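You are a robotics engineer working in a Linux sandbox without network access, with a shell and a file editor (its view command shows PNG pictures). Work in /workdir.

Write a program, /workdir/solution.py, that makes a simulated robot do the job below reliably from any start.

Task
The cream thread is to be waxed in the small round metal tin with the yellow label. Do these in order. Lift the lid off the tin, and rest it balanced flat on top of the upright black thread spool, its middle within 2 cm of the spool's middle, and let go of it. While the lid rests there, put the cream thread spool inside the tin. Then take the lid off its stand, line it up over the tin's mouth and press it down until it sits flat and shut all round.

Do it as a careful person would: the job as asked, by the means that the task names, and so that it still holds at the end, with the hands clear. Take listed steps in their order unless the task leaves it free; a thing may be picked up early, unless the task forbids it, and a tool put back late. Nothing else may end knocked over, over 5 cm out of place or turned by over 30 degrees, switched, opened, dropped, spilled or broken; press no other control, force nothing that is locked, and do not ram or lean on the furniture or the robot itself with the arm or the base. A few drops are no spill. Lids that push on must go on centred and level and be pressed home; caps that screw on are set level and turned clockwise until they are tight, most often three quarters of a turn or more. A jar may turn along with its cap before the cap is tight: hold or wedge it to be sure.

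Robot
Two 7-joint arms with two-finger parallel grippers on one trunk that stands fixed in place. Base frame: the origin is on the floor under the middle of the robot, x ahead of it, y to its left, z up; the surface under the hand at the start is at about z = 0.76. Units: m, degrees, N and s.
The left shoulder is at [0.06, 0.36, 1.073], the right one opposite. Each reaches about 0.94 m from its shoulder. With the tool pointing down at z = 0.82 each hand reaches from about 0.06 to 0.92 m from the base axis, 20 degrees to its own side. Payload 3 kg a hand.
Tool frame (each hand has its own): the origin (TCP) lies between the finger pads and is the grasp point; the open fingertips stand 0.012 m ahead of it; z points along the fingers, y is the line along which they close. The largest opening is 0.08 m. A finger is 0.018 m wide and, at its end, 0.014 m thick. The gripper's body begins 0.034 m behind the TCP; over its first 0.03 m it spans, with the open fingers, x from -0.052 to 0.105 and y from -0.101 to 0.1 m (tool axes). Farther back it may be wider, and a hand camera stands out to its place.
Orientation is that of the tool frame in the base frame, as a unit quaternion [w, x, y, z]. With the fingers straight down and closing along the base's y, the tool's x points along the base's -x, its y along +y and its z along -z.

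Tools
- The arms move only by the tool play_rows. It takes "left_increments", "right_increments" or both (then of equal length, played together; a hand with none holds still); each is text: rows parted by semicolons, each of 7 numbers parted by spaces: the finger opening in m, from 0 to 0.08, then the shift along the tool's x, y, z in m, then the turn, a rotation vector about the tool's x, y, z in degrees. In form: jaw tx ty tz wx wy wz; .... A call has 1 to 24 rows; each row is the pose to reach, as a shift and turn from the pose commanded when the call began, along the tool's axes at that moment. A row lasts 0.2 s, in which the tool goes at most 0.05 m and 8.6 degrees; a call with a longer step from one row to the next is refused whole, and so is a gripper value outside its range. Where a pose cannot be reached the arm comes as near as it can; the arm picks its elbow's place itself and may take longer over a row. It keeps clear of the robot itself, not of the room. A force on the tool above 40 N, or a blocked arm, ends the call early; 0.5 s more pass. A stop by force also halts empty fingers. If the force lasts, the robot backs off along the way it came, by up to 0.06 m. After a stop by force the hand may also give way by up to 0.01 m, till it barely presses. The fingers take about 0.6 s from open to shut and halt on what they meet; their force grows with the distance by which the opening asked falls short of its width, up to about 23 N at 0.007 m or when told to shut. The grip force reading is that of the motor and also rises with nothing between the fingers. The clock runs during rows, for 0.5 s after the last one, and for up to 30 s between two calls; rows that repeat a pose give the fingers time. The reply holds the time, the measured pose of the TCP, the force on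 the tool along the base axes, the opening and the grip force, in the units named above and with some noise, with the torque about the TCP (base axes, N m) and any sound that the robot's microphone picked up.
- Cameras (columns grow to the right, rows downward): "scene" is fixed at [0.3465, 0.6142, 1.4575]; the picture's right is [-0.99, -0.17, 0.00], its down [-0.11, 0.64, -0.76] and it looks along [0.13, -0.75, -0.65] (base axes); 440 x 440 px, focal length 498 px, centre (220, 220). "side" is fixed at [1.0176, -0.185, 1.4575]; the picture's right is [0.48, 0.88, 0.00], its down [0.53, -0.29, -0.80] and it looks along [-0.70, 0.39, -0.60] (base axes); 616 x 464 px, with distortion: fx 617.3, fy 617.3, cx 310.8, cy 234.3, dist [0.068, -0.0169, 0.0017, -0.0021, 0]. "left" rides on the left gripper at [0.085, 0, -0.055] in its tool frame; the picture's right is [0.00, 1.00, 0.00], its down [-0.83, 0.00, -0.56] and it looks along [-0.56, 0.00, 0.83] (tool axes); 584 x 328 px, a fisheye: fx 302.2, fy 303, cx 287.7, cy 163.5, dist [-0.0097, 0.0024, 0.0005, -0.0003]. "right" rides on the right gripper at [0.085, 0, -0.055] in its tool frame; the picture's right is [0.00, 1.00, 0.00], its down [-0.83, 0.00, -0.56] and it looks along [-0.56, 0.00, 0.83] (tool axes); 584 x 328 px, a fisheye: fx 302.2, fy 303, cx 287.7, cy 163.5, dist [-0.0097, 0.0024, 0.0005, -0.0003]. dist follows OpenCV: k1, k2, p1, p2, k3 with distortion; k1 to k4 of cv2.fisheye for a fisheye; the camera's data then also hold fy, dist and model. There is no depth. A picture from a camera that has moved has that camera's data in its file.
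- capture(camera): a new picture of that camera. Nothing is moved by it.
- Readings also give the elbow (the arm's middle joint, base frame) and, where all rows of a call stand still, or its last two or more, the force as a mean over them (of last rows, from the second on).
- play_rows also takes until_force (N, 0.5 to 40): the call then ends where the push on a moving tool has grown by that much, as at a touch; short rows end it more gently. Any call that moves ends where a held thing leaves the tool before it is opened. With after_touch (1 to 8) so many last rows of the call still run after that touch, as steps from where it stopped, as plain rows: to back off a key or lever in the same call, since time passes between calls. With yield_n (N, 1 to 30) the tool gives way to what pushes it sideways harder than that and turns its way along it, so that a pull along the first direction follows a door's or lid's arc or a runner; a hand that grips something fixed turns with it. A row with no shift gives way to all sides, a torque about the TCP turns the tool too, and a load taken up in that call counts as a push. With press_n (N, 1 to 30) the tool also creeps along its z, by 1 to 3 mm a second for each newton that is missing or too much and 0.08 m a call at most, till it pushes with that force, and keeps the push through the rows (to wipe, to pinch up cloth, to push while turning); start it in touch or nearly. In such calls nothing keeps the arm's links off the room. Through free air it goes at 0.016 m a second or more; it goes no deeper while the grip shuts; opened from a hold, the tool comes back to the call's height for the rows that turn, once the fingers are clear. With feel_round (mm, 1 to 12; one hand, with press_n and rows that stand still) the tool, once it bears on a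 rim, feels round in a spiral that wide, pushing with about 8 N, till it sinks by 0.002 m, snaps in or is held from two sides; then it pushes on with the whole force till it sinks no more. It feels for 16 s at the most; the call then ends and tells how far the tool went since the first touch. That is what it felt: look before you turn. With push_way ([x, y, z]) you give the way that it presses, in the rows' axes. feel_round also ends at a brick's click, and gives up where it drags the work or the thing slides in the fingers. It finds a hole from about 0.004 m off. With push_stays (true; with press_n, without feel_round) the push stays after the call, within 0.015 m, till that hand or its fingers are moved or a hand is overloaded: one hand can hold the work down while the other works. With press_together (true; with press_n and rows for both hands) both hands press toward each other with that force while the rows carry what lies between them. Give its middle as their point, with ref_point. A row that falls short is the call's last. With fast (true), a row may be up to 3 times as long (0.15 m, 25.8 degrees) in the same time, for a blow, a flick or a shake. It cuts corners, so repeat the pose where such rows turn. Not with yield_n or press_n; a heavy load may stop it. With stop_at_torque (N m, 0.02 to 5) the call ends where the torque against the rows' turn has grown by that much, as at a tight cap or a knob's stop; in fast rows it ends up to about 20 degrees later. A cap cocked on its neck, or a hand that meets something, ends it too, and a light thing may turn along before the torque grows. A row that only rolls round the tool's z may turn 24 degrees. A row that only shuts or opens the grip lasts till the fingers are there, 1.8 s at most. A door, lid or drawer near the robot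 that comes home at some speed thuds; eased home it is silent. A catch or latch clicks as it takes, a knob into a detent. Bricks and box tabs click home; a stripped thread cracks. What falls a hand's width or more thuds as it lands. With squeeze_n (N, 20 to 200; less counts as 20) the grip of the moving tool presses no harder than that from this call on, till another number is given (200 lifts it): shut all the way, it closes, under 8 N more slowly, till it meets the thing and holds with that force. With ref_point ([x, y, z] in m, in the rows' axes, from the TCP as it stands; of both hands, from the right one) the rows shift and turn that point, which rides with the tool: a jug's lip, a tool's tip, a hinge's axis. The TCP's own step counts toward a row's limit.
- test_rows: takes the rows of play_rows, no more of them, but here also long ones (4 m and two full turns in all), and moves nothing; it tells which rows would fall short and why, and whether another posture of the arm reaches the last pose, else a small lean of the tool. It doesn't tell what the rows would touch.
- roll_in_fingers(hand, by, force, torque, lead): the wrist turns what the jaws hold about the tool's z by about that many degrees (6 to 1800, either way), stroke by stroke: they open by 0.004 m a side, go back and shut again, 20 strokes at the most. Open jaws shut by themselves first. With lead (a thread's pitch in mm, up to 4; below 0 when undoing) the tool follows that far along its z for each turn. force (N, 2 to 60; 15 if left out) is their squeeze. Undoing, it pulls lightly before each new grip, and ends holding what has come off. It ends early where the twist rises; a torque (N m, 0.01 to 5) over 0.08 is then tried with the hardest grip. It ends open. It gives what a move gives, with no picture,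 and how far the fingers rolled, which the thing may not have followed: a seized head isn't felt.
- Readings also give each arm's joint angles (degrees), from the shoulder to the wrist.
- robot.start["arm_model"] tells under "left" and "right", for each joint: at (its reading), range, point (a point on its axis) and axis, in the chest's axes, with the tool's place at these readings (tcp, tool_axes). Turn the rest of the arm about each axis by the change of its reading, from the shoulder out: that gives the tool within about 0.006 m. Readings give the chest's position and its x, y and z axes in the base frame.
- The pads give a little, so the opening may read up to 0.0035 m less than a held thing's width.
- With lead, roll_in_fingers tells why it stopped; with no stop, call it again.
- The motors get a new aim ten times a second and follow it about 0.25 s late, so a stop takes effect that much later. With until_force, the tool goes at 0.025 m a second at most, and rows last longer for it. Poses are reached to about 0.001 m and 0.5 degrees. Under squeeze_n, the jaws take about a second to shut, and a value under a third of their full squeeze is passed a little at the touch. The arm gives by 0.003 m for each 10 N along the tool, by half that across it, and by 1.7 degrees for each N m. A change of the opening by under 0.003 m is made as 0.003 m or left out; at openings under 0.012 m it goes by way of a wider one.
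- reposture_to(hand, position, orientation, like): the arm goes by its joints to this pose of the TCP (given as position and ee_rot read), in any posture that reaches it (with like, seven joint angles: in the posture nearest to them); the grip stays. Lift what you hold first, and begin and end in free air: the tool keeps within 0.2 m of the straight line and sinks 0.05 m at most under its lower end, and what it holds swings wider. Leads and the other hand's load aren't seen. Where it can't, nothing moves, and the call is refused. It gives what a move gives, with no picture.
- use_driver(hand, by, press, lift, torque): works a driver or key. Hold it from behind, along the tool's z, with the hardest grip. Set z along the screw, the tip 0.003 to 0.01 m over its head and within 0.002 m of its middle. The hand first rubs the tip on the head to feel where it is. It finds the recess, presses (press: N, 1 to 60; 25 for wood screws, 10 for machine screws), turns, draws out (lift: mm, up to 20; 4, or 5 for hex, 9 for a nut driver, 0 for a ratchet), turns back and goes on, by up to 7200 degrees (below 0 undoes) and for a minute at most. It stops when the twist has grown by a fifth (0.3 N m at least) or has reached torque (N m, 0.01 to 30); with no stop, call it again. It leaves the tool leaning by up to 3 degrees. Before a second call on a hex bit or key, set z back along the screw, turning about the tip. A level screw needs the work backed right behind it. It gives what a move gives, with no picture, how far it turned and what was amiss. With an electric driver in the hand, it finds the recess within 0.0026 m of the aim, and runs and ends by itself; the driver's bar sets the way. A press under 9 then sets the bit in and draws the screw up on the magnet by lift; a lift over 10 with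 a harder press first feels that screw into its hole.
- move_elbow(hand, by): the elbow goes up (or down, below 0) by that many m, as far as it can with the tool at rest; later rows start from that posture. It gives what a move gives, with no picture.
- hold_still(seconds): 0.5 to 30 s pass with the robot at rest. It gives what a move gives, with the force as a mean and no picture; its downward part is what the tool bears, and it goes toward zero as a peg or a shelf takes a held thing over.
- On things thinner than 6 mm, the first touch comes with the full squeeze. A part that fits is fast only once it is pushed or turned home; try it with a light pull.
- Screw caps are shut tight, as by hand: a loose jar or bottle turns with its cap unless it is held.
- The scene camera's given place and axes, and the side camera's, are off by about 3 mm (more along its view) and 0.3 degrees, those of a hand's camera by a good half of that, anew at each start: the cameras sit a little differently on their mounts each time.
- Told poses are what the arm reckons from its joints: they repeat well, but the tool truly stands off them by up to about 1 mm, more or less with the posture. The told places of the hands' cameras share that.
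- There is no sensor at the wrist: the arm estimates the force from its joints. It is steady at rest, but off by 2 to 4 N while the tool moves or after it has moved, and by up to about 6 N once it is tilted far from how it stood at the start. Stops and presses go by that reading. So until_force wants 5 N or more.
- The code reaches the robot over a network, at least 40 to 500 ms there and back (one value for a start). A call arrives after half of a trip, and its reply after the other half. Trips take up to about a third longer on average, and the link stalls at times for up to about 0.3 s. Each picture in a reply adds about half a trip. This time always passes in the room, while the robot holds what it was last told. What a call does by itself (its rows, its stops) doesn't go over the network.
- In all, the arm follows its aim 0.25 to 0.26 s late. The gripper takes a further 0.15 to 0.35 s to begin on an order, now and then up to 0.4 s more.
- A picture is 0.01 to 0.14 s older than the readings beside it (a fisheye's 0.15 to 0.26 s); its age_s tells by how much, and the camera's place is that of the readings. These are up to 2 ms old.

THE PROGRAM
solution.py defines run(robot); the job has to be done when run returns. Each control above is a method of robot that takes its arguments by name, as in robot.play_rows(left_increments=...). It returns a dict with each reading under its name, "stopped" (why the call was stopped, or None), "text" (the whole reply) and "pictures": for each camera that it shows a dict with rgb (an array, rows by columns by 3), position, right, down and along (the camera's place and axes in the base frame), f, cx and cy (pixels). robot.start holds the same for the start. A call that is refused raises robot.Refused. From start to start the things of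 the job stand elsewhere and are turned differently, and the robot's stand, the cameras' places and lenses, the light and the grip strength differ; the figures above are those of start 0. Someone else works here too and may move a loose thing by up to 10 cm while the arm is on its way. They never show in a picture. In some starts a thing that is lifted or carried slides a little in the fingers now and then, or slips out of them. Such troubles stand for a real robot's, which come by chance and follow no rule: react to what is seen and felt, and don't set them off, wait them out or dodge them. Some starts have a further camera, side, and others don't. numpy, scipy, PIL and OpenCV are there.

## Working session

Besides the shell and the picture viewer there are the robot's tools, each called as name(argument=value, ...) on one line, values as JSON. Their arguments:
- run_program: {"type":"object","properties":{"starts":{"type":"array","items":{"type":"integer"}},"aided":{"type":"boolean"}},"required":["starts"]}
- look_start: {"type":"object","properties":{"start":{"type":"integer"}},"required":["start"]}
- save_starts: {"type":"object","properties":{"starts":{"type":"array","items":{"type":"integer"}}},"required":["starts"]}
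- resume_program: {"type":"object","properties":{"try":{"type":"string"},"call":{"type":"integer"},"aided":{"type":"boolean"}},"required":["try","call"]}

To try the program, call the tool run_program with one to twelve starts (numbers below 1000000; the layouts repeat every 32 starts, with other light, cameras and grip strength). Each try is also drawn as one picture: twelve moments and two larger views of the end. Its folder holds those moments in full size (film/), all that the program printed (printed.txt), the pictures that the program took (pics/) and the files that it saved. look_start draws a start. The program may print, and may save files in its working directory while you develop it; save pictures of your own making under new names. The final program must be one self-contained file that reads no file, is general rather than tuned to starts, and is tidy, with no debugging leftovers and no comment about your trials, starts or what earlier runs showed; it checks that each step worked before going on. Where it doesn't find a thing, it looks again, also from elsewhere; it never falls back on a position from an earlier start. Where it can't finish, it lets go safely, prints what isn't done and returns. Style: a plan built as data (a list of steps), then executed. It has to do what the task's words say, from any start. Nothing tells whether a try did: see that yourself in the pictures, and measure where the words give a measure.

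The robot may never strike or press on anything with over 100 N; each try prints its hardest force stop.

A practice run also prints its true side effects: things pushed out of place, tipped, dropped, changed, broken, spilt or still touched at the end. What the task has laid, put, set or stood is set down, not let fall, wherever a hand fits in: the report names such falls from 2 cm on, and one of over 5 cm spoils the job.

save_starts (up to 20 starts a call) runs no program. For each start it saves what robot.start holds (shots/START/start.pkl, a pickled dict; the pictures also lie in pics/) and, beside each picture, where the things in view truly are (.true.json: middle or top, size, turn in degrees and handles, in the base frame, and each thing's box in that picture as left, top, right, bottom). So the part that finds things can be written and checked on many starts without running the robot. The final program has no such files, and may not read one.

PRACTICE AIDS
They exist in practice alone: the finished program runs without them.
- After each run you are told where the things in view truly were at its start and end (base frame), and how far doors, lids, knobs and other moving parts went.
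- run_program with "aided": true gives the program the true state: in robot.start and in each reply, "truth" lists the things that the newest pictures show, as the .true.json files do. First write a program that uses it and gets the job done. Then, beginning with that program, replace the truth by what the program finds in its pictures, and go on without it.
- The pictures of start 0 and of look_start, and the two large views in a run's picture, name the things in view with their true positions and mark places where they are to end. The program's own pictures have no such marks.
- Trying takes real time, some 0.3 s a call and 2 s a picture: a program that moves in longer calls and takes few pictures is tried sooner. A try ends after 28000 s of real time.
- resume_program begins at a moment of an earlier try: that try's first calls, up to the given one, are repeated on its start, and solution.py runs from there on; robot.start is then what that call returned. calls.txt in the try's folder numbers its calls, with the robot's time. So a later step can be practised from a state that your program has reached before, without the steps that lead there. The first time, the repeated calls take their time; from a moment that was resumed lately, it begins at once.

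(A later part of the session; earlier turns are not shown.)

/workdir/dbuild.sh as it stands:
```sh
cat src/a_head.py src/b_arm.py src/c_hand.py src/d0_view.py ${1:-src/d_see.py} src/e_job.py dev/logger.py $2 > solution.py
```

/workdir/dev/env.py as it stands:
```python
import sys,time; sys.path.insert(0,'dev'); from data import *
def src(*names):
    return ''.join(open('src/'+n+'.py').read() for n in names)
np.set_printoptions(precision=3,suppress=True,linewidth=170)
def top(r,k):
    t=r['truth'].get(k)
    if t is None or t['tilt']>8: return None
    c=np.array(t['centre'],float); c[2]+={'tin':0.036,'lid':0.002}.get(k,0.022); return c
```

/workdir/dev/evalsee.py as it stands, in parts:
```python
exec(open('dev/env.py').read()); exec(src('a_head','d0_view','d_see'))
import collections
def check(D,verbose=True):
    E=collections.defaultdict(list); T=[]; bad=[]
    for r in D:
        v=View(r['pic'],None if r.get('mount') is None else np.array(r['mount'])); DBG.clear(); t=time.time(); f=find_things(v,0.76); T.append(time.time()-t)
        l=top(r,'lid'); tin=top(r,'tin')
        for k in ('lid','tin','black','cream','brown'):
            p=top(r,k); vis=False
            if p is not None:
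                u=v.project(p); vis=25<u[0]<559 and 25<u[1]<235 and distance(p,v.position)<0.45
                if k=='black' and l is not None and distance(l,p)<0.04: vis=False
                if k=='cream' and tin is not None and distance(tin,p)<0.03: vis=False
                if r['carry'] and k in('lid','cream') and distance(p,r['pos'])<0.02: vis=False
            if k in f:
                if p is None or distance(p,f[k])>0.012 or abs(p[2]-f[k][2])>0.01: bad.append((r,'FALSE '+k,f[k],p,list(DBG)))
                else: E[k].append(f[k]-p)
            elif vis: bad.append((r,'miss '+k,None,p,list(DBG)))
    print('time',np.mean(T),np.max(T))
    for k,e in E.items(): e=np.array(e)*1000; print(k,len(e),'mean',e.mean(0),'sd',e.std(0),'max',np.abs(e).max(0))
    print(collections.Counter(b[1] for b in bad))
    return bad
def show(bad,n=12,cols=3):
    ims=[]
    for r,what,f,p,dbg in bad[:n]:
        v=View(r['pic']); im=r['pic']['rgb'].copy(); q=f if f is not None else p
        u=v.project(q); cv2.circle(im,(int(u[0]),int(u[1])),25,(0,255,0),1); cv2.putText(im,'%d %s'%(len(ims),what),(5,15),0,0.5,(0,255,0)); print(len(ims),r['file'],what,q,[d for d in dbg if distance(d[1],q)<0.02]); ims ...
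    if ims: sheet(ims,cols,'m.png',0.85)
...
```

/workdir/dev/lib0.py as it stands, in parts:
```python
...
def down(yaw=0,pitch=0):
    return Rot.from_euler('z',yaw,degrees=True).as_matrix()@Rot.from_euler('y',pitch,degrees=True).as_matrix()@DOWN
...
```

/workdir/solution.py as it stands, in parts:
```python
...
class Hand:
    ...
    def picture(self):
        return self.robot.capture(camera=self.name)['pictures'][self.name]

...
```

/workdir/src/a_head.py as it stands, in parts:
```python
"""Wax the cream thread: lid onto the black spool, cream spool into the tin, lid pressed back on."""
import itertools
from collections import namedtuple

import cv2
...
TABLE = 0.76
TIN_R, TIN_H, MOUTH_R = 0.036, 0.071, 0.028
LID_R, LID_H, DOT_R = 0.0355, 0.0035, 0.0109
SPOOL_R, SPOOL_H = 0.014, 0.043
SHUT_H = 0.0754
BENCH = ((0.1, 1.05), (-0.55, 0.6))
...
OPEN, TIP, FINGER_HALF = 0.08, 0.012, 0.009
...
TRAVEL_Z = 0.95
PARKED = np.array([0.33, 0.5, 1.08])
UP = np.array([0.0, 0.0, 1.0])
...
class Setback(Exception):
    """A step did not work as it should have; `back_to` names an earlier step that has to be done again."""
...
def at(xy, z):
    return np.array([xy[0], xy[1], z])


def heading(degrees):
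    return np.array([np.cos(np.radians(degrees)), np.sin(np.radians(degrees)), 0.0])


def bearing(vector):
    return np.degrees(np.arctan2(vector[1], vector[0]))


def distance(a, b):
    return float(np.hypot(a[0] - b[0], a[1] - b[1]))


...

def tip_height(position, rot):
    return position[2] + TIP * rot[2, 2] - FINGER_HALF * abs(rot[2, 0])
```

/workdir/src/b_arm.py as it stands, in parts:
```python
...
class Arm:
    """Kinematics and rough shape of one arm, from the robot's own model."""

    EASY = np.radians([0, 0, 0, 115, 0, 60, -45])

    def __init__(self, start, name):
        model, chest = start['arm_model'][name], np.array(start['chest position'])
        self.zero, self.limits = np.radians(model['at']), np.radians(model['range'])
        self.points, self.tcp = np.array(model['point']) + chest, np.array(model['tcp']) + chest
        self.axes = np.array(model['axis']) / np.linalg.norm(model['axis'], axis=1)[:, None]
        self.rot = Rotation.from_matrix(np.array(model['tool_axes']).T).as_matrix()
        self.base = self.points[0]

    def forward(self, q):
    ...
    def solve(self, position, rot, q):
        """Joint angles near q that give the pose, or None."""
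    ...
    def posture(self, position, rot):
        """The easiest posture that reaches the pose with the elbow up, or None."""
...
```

```bash
cd /workdir && cp -r src /tmp/src_v1 && python - <<'E'
s=open('src/a_head.py').read()
s=s.replace("import itertools\n","import itertools\nimport re\n")
s=s.replace("TIN_R, TIN_H, MOUTH_R = 0.036, 0.071, 0.028","TIN_R, TIN_H, LIP_R, RIM_R = 0.036, 0.071, 0.0294, 0.0376").replace("0.0035, 0.0109","0.0035, 0.0111")
open('src/a_head.py','w').write(s)
s=open('src/b_arm.py').read()
s=s.replace("""        self.points, self.tcp =""","""        self.limits[3, 1] = min(self.limits[3, 1], self.MOST_BENT)
        self.points, self.tcp =""").replace("    EASY = np.radians([0, 0, 0, 115, 0, 60, -45])\n","    EASY = np.radians([0, 0, 0, 115, 0, 60, -45])\n    MOST_BENT = np.radians(161)     # an elbow bent further brings the wrist up against the upper arm\n")
open('src/b_arm.py','w').write(s)
E
cat > src/c_hand.py <<'E'

# ---------------------------------------------------------------- moving

class Link:
    """Passes calls to the robot and keeps its newest readings and the sounds that it has heard."""

    def __init__(self, robot):
        self.robot, self.readings, self.sounds = robot, dict(robot.start), []

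    def call(self, control, **arguments):
        try:
            reply = getattr(self.robot, control)(**arguments)
        except self.robot.Refused as refusal:
            raise Setback(f'{control} was refused: {refusal}')
        self.readings.update(reply)
        for line in re.findall(r'heard.*', reply['text']):
            self.sounds += re.findall(r'pop|snap', line)
        return reply


class Hand:
    """One arm with its gripper. It keeps the commanded pose, since rows are counted from there."""

    def __init__(self, link, name):
        self.link, self.name = link, name
        self.arm = Arm(link.robot.start, name)
        self.side = 1 if name == 'left' else -1
        self.jaw, self.parked = OPEN, False
        self.taken_at = None            # where the thing in the fingers came from
        self.way_out = np.zeros(3)      # the shift that frees the fingers from a tight place
        self.mount = None               # correction of the camera's place, once it is measured
        self.adopt_pose()

    def read(self, key):
        return np.array(self.link.readings[f'{self.name}_{key}'])

    @property
    def gap(self):
        return float(self.read('finger_gap'))

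    @property
    def joints(self):
        return np.radians(self.read('joint angles'))

    def adopt_pose(self):
        self.position = self.read('position')
        self.rot = Rotation.from_quat(np.roll(self.read('ee_rot'), -1)).as_matrix()

    def move(self, position=None, rot=None, jaw=None, pace=0.04, dwell=0, **options):
        """Goes straight to a pose, at most `pace` a row. Returns why it stopped early, or None."""
        position = self.position if position is None else np.asarray(position, float)
        rot = self.rot if rot is None else rot
        self.jaw, self.parked = self.jaw if jaw is None else jaw, False
        while True:
            shift = self.rot.T @ (position - self.position)
            turn = Rotation.from_matrix(self.rot.T @ rot).as_rotvec(degrees=True)
            count = int(np.ceil(max(1, np.linalg.norm(shift) / pace - 1e-6, np.linalg.norm(turn) / 8)))
            shares = np.minimum(np.arange(1, count + dwell + 1) / count, 1)[:24]
            rows = '; '.join(' '.join(f'{v:.5f}' for v in (self.jaw, *(s * shift), *(s * turn))) for s in shares)
            stopped = self.link.call('play_rows', **{f'{self.name}_increments': rows}, **options)['stopped']
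            if stopped:
                self.adopt_pose()
                return stopped
            self.position = self.position + self.rot @ (shares[-1] * shift)
            self.rot = self.rot @ Rotation.from_rotvec(shares[-1] * turn, degrees=True).as_matrix()
            if shares[-1] == 1:
                return None

    def go(self, position=None, rot=None, **options):
        """A move that has to arrive."""
        stopped = self.move(position, rot, **options)
        if stopped:
            raise Setback(f'the {self.name} hand was stopped: {stopped}')
        if np.linalg.norm(self.read('position') - self.position) > 0.006:
            self.adopt_pose()
            raise Setback(f'the {self.name} hand fell short of its place')

    def rise(self, height):
        if self.position[2] < height - 0.002:
            self.go(at(self.position, height))

    def land(self, position, sideways=0.0015):
        """Comes down on a place from just above, and anew while the arm settles too far off it."""
        allowance = np.zeros(3)
        for _ in range(5):
            self.go(position + allowance + 0.004 * UP, pace=0.02)
            self.go(position + allowance)
            miss = self.read('position') - position
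            if abs(miss[2]) < 0.00035 and np.hypot(*miss[:2]) < sideways:
                return
            allowance = np.clip(allowance - 0.6 * miss, -0.001, 0.001)

    def touch(self, depth):
        """Feels down by at most `depth`. Returns the height of the fingertips at the touch, or None."""
        stopped = self.move(self.position - depth * UP, pace=0.002, until_force=5)
        return tip_height(self.read('position'), self.rot) if stopped else None

    def set_jaw(self, jaw, **options):
        self.move(jaw=jaw, dwell=3, **options)
        return self.gap

    def swing(self, position, rot, q):
        """Goes by the joints to a pose in free air."""
        self.parked = False
        quaternion = np.roll(Rotation.from_matrix(rot).as_quat(), 1)
        stopped = self.link.call('reposture_to', hand=self.name, position=position.tolist(),
                                 orientation=quaternion.tolist(), like=np.degrees(q).tolist())['stopped']
        self.adopt_pose()
        if stopped or np.linalg.norm(self.position - position) > 0.01:
            raise Setback(f'the {self.name} arm did not get there: {stopped}')

    def park(self):
        if not self.parked:
            self.rise(TRAVEL_Z)
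            position, rot = PARKED * [1, self.side, 1], orientation(0)
            self.swing(position, rot, self.arm.posture(position, rot))
            self.parked = True

    def travel(self, position, rot, q):
        """Goes to a pose in free air with a posture like q, by way of the parking place if it must."""
        self.rise(TRAVEL_Z)
        near = self.arm.solve(position, rot, q)
        q = q if near is None else near
        try:
            self.swing(position, rot, q)
        except Setback:
            self.park()
            self.swing(position, rot, q)
        self.go(position, rot)

    def let_go(self):
        """Puts back what the fingers carry, opens them and draws them out."""
        if self.taken_at is not None and self.gap > 0.015:
            if distance(self.position, self.taken_at) > 0.01:
                self.move(at(self.position, max(self.position[2], self.taken_at[2] + 0.09)))
                self.move(at(self.taken_at, self.position[2]))
            self.move(at(self.position, min(self.position[2], self.taken_at[2] + 0.012)), pace=0.02)
            self.touch(max(0.0, self.position[2] - self.taken_at[2] - 0.001))
        self.taken_at = None
        if self.jaw == 0 and self.gap > 0.015:
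            self.set_jaw(min(OPEN, self.gap + 0.012))
        if self.way_out.any():
            self.move(self.position + self.way_out, pace=0.02)
            self.way_out = np.zeros(3)

    def look(self):
        """A view from the hand's camera, once the arm has settled."""
        self.link.call('hold_still', seconds=0.5)
        return View(self.link.call('capture', camera=self.name)['pictures'][self.name], self.mount)
E
cat > src/d0_view.py <<'E'


# ---------------------------------------------------------------- seeing

# Tones are weights on the logarithms of red, green and blue; their differences hold in any light.
WARMTH, YELLOW, LIGHT = np.array([[1, 0, -1], [-1, 2, -1], [1 / 3, 1 / 3, 1 / 3]], np.float32)
SPOKES = np.array([heading(degrees) for degrees in range(0, 360, 6)])
GRID = 0.0015
MOUNT_DOUBT = np.repeat([0.002, 0.003], 3)


class View:
    """A picture from a hand camera, with the geometry to read it in the base frame."""

    def __init__(self, picture, mount):
        self.image = cv2.GaussianBlur(np.float32(picture['rgb']), (0, 0), 0.6) + 3
        self.wood = np.log(np.median(self.image.reshape(-1, 3), axis=0))
        self.focal, self.middle = np.array([picture['f'], picture['fy']]), np.array([picture['cx'], picture['cy']])
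        self.dist = picture['dist']
        self.told = np.array(picture['position']), np.array([picture[key] for key in ('right', 'down', 'along')]).T
        self.remount(np.zeros(6) if mount is None else mount)

    def remount(self, mount):
        """Corrects the told place of the camera by a shift and a turn, both in its own axes."""
        position, axes = self.told
        self.position, self.axes = position + axes @ mount[:3], axes @ Rotation.from_rotvec(mount[3:]).as_matrix()

    def project(self, points):
        local = (points - self.position) @ self.axes
        off_axis = np.hypot(local[..., 0], local[..., 1]) + 1e-9
        angle = np.arctan2(off_axis, local[..., 2])
        bent = angle * np.polyval([*self.dist[::-1], 1], angle ** 2)
        return local[..., :2] * (bent / off_axis)[..., None] * self.focal + self.middle

    def on_level(self, point, z):
        """Where the line of sight through the point meets the level z."""
        return self.position + (point - self.position) * (z - self.position[2]) / (point[2] - self.position[2])

    def slant(self, point):
        """The angle of the line of sight to the point from straight down."""
        return np.degrees(np.arctan2(distance(point, self.position), self.position[2] - point[2]))

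    def blur(self, point):
        """How far an edge that is seen at this point may be off."""
        return 0.0003 + 0.003 * np.linalg.norm(point - self.position)

    def shows(self, points, above_fingers=False):
        height, width = self.image.shape[:2]
        last_row = self.middle[1] + 0.27 * self.focal[1] if above_fingers else height - 1
        pixels = self.project(points)
        return np.all((pixels >= 0) & (pixels <= [width - 1, last_row]), axis=-1)

    def colours(self, points):
        """The logarithms of the colours seen toward a table of points; the wood's outside the picture."""
        pixels = np.float32(self.project(points))
        return np.log(cv2.remap(self.image, pixels, None, cv2.INTER_LINEAR, borderValue=np.exp(self.wood).tolist()))

    def colour(self, points):
        return np.median(self.colours(points).reshape(-1, 3), axis=0)

    def chart(self, z):
        """The bench at the level z as if seen from straight above: a grid of points and their colours."""
        reach = np.clip(2 * (self.position[2] - z), 0.16, 0.5)
        spans = [np.arange(max(low, middle - reach), min(high, middle + reach), GRID)
                 for (low, high), middle in zip(BENCH, self.position)]
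        points = np.stack(np.meshgrid(*spans, [z], indexing='ij'), axis=-1)[:, :, 0]
        return points, self.colours(points)

    def edge(self, centre, radius, reach, tone, step):
        """A point on each spoke of a round edge near this radius, and whether the tone falls by `step` there."""
        width, pitch = 8, max(0.0002, 0.0008 * np.linalg.norm(centre - self.position))
        count = int(reach / pitch) + width
        points = ring(centre, radius - count * pitch, radius + count * pitch, 2 * count + 1)
        kernel = np.sign(np.arange(width, -width - 1, -1))[None] * np.hanning(2 * width + 3)[1:-1]
        colours, kernel = self.colours(points), 2 * kernel / np.abs(kernel).sum()
        fall = cv2.filter2D(colours @ tone, -1, kernel)[:, width:-width]
        change = np.linalg.norm(cv2.filter2D(np.exp(colours), -1, kernel), axis=2)[:, width:-width]
        strongest = np.argmax(change * (fall > 0.6 * fall.max(1, keepdims=True)), axis=1)
        found = points[np.arange(len(points)), strongest + width]
        return found, (fall.max(1) > step) & self.shows(found)
E
cat > src/d_see.py <<'E'


def ring(centre, inner, outer, steps=5):
    return centre + SPOKES[:, None] * np.linspace(inner, outer, steps)[None, :, None]


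def around(chart, inner, outer):
    """The mean of a chart over a ring around each of its points."""
    offsets = GRID * np.arange(-int(outer / GRID), int(outer / GRID) + 1)
    radii = np.hypot(*np.meshgrid(offsets, offsets))
    kernel = np.float32((radii >= inner) & (radii <= outer))
    return cv2.filter2D(np.float32(chart), -1, kernel / kernel.sum())


def peaks(view, points, score, least, count):
    """The best few local peaks of a score over a chart."""
    found = (score > least) & (score == cv2.dilate(score, np.ones((15, 15))))
    ranked = points[found][np.argsort(-score[found])]
    return [point for point in ranked if view.slant(point) < 72][:count]


def fit_circle(points, radii, centre, slack, stiffness=1e-5):
    """Centre and scale of the circles of these radii that most points lie on, and how many points do."""
    def misses(guess):
        return np.r_[np.hypot(*(points[:, :2] - guess[:2]).T) - guess[2] * radii, 0.0]

    def cost(guess):
        return np.r_[np.arctan(misses(guess) / width) * width, stiffness * (guess[2] - 1)]

    guess = np.r_[centre[:2], 1.0]
    for width in (4 * slack, slack):
        guess = least_squares(cost, guess, x_scale=[0.001, 0.001, 0.05]).x
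    return at(guess, centre[2]), guess[2], np.sum(np.abs(misses(guess)[:-1]) < slack)


def measure_dot(view, centre):
    """The middle of the lid's yellow dot near this point, its height told by its size; or None."""
    for reach in (0.006, 0.005, 0.002):
        points, sharp = view.edge(centre, DOT_R, reach, WARMTH + YELLOW, 0.15)
        centre, scale, count = fit_circle(points[sharp], DOT_R, centre, view.blur(centre))
        if not 0.5 < scale < 2:
            return None
        centre = view.position + (centre - view.position) / scale
    dot, metal = view.colour(ring(centre, 0, 0.007)), ring(centre, 0.014, 0.028)
    framed = np.mean((dot - view.colours(metal)) @ WARMTH > 0.2)
    return centre if count >= 44 and framed > 0.8 and 0.2 < (dot - view.colour(metal)) @ YELLOW < 0.8 else None


def measure_mouth(view, centre):
    """The middle of the open tin's mouth near this point, from its near lip and its far rim; or None."""
    near = SPOKES @ heading(bearing(view.position - centre))
    for reach in (0.005, 0.003, 0.0015):
        lip, on_lip = view.edge(centre, LIP_R, reach, WARMTH, 0.12)
        rim, on_rim = view.edge(centre, RIM_R, reach, -WARMTH, 0.08)
        lip, rim = lip[on_lip & (near > -0.1)], rim[on_rim & (near < 0.4)]
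        radii = np.repeat([LIP_R, RIM_R], [len(lip), len(rim)])
        centre, _, count = fit_circle(np.vstack([lip, rim]), radii, centre, view.blur(centre), stiffness=0.3)
    wax = view.colour(ring(centre, 0.012, 0.024)) - view.colour(ring(centre, 0.031, 0.035))
    return centre if count >= 36 and wax @ WARMTH > 0.25 and wax @ YELLOW > 0.18 else None


def measure_spool(view, centre):
    """The name and the middle of the top of an upright spool near this point; or None."""
    pale = (view.wood - view.colour(ring(centre, 0.006, 0.011))) @ WARMTH > 0.25
    for reach in (0.004, 0.002) if pale else ():
        points, sharp = view.edge(centre, SPOOL_R, reach, LIGHT - WARMTH, 0.12)
        centre, scale, count = fit_circle(points[sharp], SPOOL_R, centre, view.blur(centre))
    if pale and (count < 44 or not 0.92 < scale < 1.12):
        return None
    toward, top = bearing(view.position - centre), ring(centre, 0.006, 0.011)
    side = np.array([[centre + 0.011 * heading(toward + turn) - depth * UP for turn in range(-24, 25, 12)]
                     for depth in np.linspace(0.018, 0.027, 5)])
    flange = view.colour(top)
    thread = view.colour(side) - flange
    hole = np.percentile((view.colours(ring(centre, 0, 0.002)) - flange) @ LIGHT, 20)
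    uneven = np.ptp(np.percentile(view.colours(top) @ LIGHT, [5, 95]))
    if hole > -0.25 or uneven > 0.4 or not 15 < view.slant(centre) < 63 or not view.shows(side, True).all():
        return None
    depth = thread @ LIGHT + 0.5 * hole
    if not pale:
        return ('brown', centre) if depth < -1.5 and thread @ LIGHT < -0.8 else None
    if depth < -2.12:
        return 'black', centre
    return ('cream', centre) if thread @ YELLOW > 0.02 else None


def find_spools(view, table):
    points, colours = view.chart(table + SPOOL_H)
    light, warmth = colours @ LIGHT, np.minimum(colours @ WARMTH, view.wood @ WARMTH)
    flange = around(light, 0.005, 0.011)
    uneven = np.sqrt(np.maximum(around(light ** 2, 0.005, 0.011) - flange ** 2, 0))
    holed = np.minimum(flange - around(light, 0, 0.002), 0.6) - 2 * uneven
    pale = np.maximum(around(warmth, 0.017, 0.022) - around(warmth, 0.005, 0.011), 0)
    spools = filter(None, [measure_spool(view, point) for point in peaks(view, points, holed + pale, 0.15, 8)])
    return dict(sorted(spools, key=lambda spool: -distance(spool[1], view.position)))


def find_dot(view, level):
    """The middle of the lid's top, if the lid lies at about this level or somewhat lower; or None."""
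    points, colours = view.chart(level)
    waxy = colours @ (WARMTH + YELLOW)
    score = around(waxy, 0, 0.007) - around(waxy, 0.015, 0.023)
    dots = (measure_dot(view, point) for point in peaks(view, points, score, 0.3, 5))
    return next((dot for dot in dots if dot is not None), None)


def find_mouth(view, table):
    points, colours = view.chart(table + TIN_H)
    waxy = colours @ (WARMTH + YELLOW)
    score = around(waxy, 0.012, 0.025) - around(waxy, 0.031, 0.036)
    mouths = (measure_mouth(view, point) for point in peaks(view, points, score, 0.3, 3))
    return next((mouth for mouth in mouths if mouth is not None), None)


def find_things(view, table):
    """The middles of the tops of the job's things that stand in the view, by name."""
    things = find_spools(view, table)
    dot, mouth = find_dot(view, table + SPOOL_H + 0.01), find_mouth(view, table)
    if dot is not None and view.slant(dot) < 63:
        level = min(table + np.array([LID_H, SPOOL_H + LID_H, SHUT_H]), key=lambda z: abs(z - dot[2]))
        if dot[2] < level + 0.022:
            things['lid'] = view.on_level(dot, level)
            if level > table + TIN_H:
                things['tin'] = at(things['lid'], table + TIN_H)
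    if mouth is not None:
        things['tin'] = mouth
    return things


def fit_mount(sightings):
    """The correction of the camera's place that makes the sightings (view, point) of one thing agree."""
    sights = [(point - view.position) @ view.axes for view, point in sightings]
    level = sightings[0][1][2]

    def misses(mount):
        points = []
        for (view, _), sight in zip(sightings, sights):
            view.remount(mount)
            points.append(view.on_level(view.position + view.axes @ sight, level))
        return np.r_[(points - np.mean(points, axis=0)).ravel() / 0.0003, mount / MOUNT_DOUBT]

    return least_squares(misses, np.zeros(6), loss='soft_l1', f_scale=2, x_scale=MOUNT_DOUBT).x
E
python - <<'E'
s=open('/workdir/dev/evalsee.py').read()
s=s.replace("import collections","import collections\nDBG=[]").replace("v=View(r['pic']); im","v=View(r['pic'],None); im").replace("and distance(p,v.position)<0.45","and distance(p,v.position)<0.45 and v.slant(p)<60")
s=s.replace("            if k in f:\n","            if k in f and not (k=='brown' and p is None):\n")
open('/workdir/dev/evalsee.py','w').write(s)
E
OMP_NUM_THREADS=1 python dev/evalsee.py 023,024
```

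```text
time 0.1967379075091032 0.3217933177947998
lid 169 mean [-1.247  0.163 -0.304] sd [1.618 1.893 0.82 ] max [5.427 6.915 1.6  ]
tin 154 mean [-1.271  0.602 -0.   ] sd [1.684 2.01  0.   ] max [5.427 7.3   0.   ]
black 91 mean [-1.53  -1.273  0.   ] sd [1.616 2.404 0.   ] max [5.368 7.663 0.   ]
cream 99 mean [-1.431  0.509  0.   ] sd [1.748 1.988 0.   ] max [5.266 7.043 0.   ]
brown 46 mean [-0.567  1.1    0.   ] sd [1.788 2.578 0.   ] max [4.5 7.5 0. ]
Counter({'FALSE lid': 12, 'FALSE tin': 7, 'miss tin': 5, 'miss cream': 4, 'miss lid': 1, 'FALSE cream': 1, 'miss black': 1})
0 runs/023_start3/pics/094_left.png FALSE lid [0.549 0.133 0.835] []
1 runs/023_start3/pics/094_left.png FALSE tin [0.549 0.133 0.831] []
2 runs/024_start0/pics/004_left.png FALSE lid [0.57  0.019 0.763] []
3 runs/024_start0/pics/018_left.png miss cream [ 0.457 -0.058  0.803] []
4 runs/024_start0/pics/097_left.png FALSE lid [0.507 0.139 0.835] []
5 runs/024_start0/pics/097_left.png FALSE tin [0.507 0.139 0.831] []
6 runs/024_start0/pics/123_left.png FALSE lid [0.513 0.138 0.835] []
7 runs/024_start0/pics/123_left.png FALSE tin [0.513 0.138 0.831] []
8 runs/024_start0/pics/137_left.png FALSE lid [ 0.691 -0.061  0.763] []
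9 runs/024_start0/pics/140_left.png miss tin [0.462 0.019 0.831] []
10 runs/024_start0/pics/161_left.png miss tin [0.462 0.019 0.831] []
11 runs/024_start0/pics/170_left.png FALSE lid [ 0.729 -0.064  0.763] []
```

View /workdir/m.png

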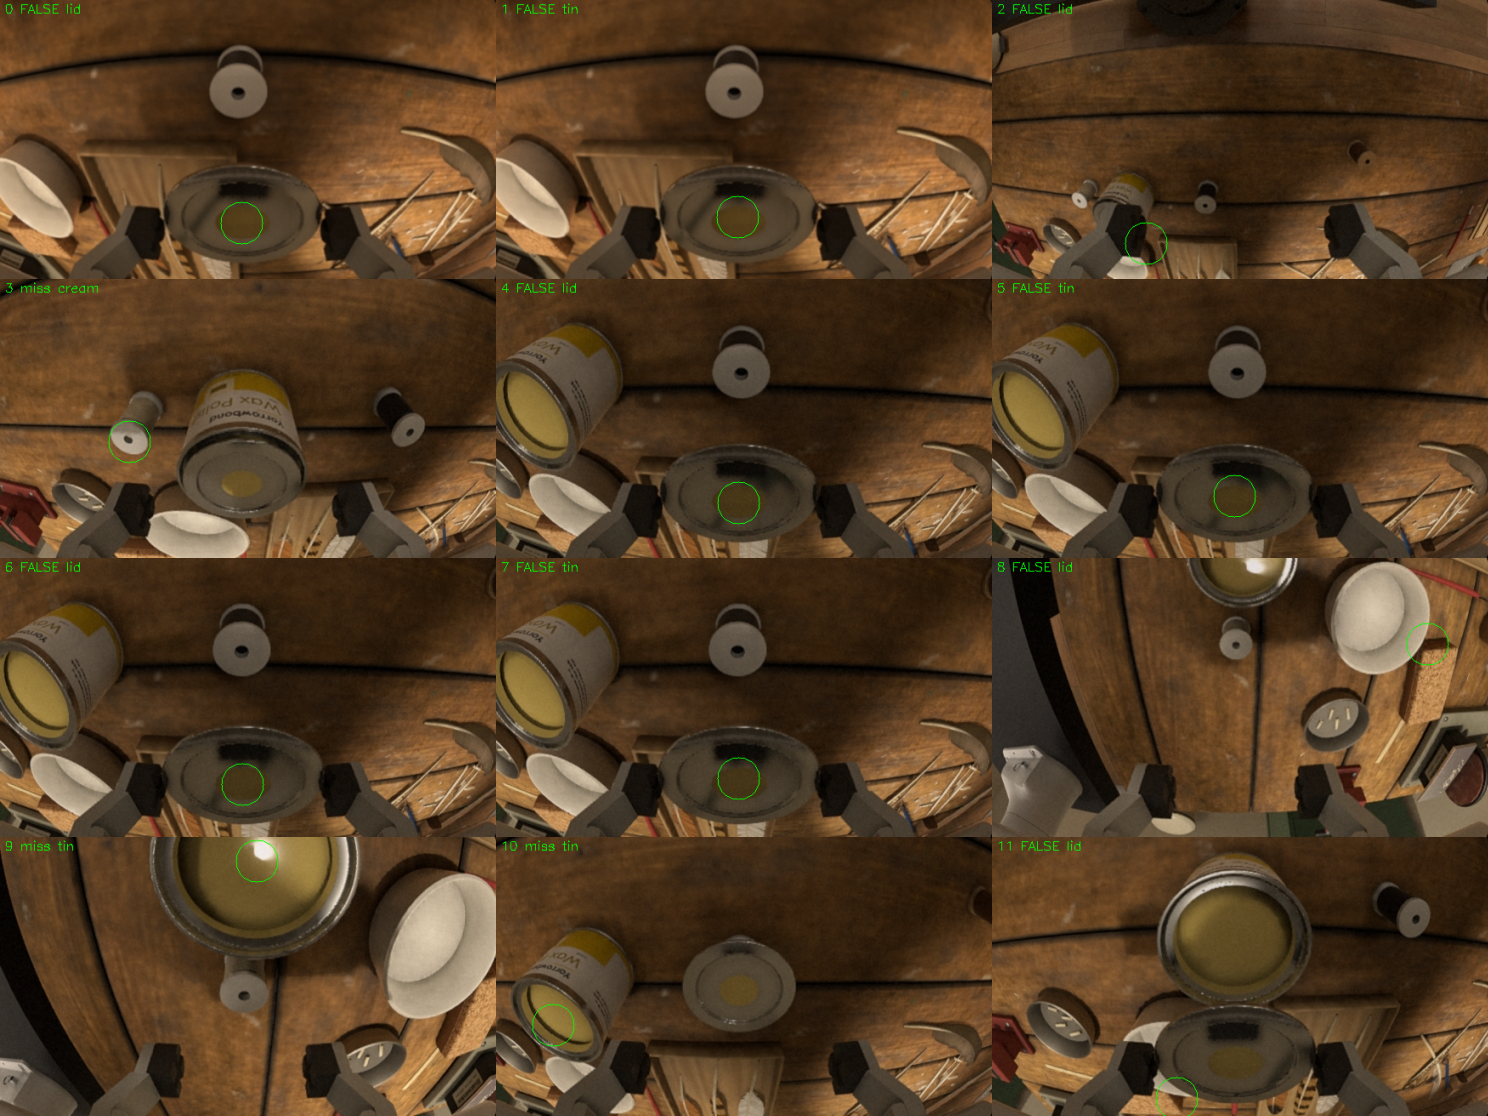

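```bash
cd /workdir && ls -la . src dev
```

```text
.:
total 3040
drwxr-xr-x  8 agent agent    4096 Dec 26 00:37 .
drwxr-xr-x 22 root  root     4096 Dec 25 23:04 ..
-rw-r--r--  1 agent agent     123 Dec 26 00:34 dbuild.sh
drwxr-xr-x  2 agent agent    4096 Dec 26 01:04 dev
-rw-r--r--  1 agent agent     134 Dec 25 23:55 last.sh
-rw-r--r--  1 agent agent     226 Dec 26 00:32 lg.sh
-rw-r--r--  1 agent agent 2428976 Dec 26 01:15 m.png
-rw-r--r--  1 agent agent  587092 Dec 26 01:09 m2.png
-rw-r--r--  1 agent agent     613 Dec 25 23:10 mont.py
drwxr-xr-x  2 agent agent    4096 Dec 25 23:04 pics
-rw-r--r--  1 agent agent     383 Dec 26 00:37 recs.py
drwxr-xr-x 41 agent agent    4096 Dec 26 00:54 runs
drwxr-xr-x 22 agent agent    4096 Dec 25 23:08 shots
-rw-r--r--  1 agent agent     186 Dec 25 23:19 show.sh
-rw-r--r--  1 agent agent   20219 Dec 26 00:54 solution.py
drwxr-xr-x  2 agent agent    4096 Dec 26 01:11 src
drwxr-xr-x  3 agent agent    4096 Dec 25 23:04 start0
-rw-r--r--  1 agent agent     650 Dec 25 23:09 tab.py
-rw-r--r--  1 agent agent      78 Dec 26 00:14 xb.sh

dev:
total 156
drwxr-xr-x 2 agent agent 4096 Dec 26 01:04 .
drwxr-xr-x 8 agent agent 4096 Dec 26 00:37 ..
-rw-r--r-- 1 agent agent 1170 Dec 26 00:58 data.py
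-rw-r--r-- 1 agent agent  482 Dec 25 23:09 e1.py
-rw-r--r-- 1 agent agent  870 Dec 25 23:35 e10.py
-rw-r--r-- 1 agent agent  983 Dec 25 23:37 e11.py
-rw-r--r-- 1 agent agent  759 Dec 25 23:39 e12.py
-rw-r--r-- 1 agent agent  955 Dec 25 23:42 e13.py
-rw-r--r-- 1 agent agent  806 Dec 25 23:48 e14.py
-rw-r--r-- 1 agent agent  775 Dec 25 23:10 e2.py
-rw-r--r-- 1 agent agent 1034 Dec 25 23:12 e3.py
-rw-r--r-- 1 agent agent 1381 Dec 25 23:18 e4.py
-rw-r--r-- 1 agent agent  778 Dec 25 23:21 e5.py
-rw-r--r-- 1 agent agent 1357 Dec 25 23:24 e6.py
-rw-r--r-- 1 agent agent  663 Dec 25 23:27 e7.py
-rw-r--r-- 1 agent agent 1272 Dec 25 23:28 e8.py
-rw-r--r-- 1 agent agent 1211 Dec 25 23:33 e9.py
-rw-r--r-- 1 agent agent  376 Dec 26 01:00 env.py
-rw-r--r-- 1 agent agent 2023 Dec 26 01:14 evalsee.py
-rw-r--r-- 1 agent agent  805 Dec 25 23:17 feas.py
-rw-r--r-- 1 agent agent  746 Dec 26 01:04 feat.py
-rw-r--r-- 1 agent agent 1784 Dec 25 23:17 kin.py
-rw-r--r-- 1 agent agent 2988 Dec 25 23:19 lib0.py
-rw-r--r-- 1 agent agent 2423 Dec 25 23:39 lib1.py
-rw-r--r-- 1 agent agent 2424 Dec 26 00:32 logger.py
-rw-r--r-- 1 agent agent 1523 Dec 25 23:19 model0.py
-rw-r--r-- 1 agent agent 1316 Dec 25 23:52 plantest.py
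-rw-r--r-- 1 agent agent 1587 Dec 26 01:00 stat.py
-rw-r--r-- 1 agent agent  568 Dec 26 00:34 stub.py
-rw-r--r-- 1 agent agent 4173 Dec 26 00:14 x0.py
-rw-r--r-- 1 agent agent 4517 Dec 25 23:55 x1.py
-rw-r--r-- 1 agent agent  776 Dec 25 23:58 x2.py
-rw-r--r-- 1 agent agent  751 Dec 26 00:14 x3.py
-rw-r--r-- 1 agent agent 1088 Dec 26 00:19 x4.py
-rw-r--r-- 1 agent agent  258 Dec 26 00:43 x5.py
-rw-r--r-- 1 agent agent  374 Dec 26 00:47 x6.py
-rw-r--r-- 1 agent agent  553 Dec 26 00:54 x7.py

src:
total 64
drwxr-xr-x 2 agent agent  4096 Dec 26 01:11 .
drwxr-xr-x 8 agent agent  4096 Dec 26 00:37 ..
-rw-r--r-- 1 agent agent  2586 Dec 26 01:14 a_head.py
-rw-r--r-- 1 agent agent  5383 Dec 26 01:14 b_arm.py
-rw-r--r-- 1 agent agent  6843 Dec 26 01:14 c_hand.py
-rw-r--r-- 1 agent agent  4419 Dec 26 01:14 d0_view.py
-rw-r--r-- 1 agent agent  7071 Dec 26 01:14 d_see.py
-rw-r--r-- 1 agent agent 19676 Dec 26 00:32 e_job.py
```

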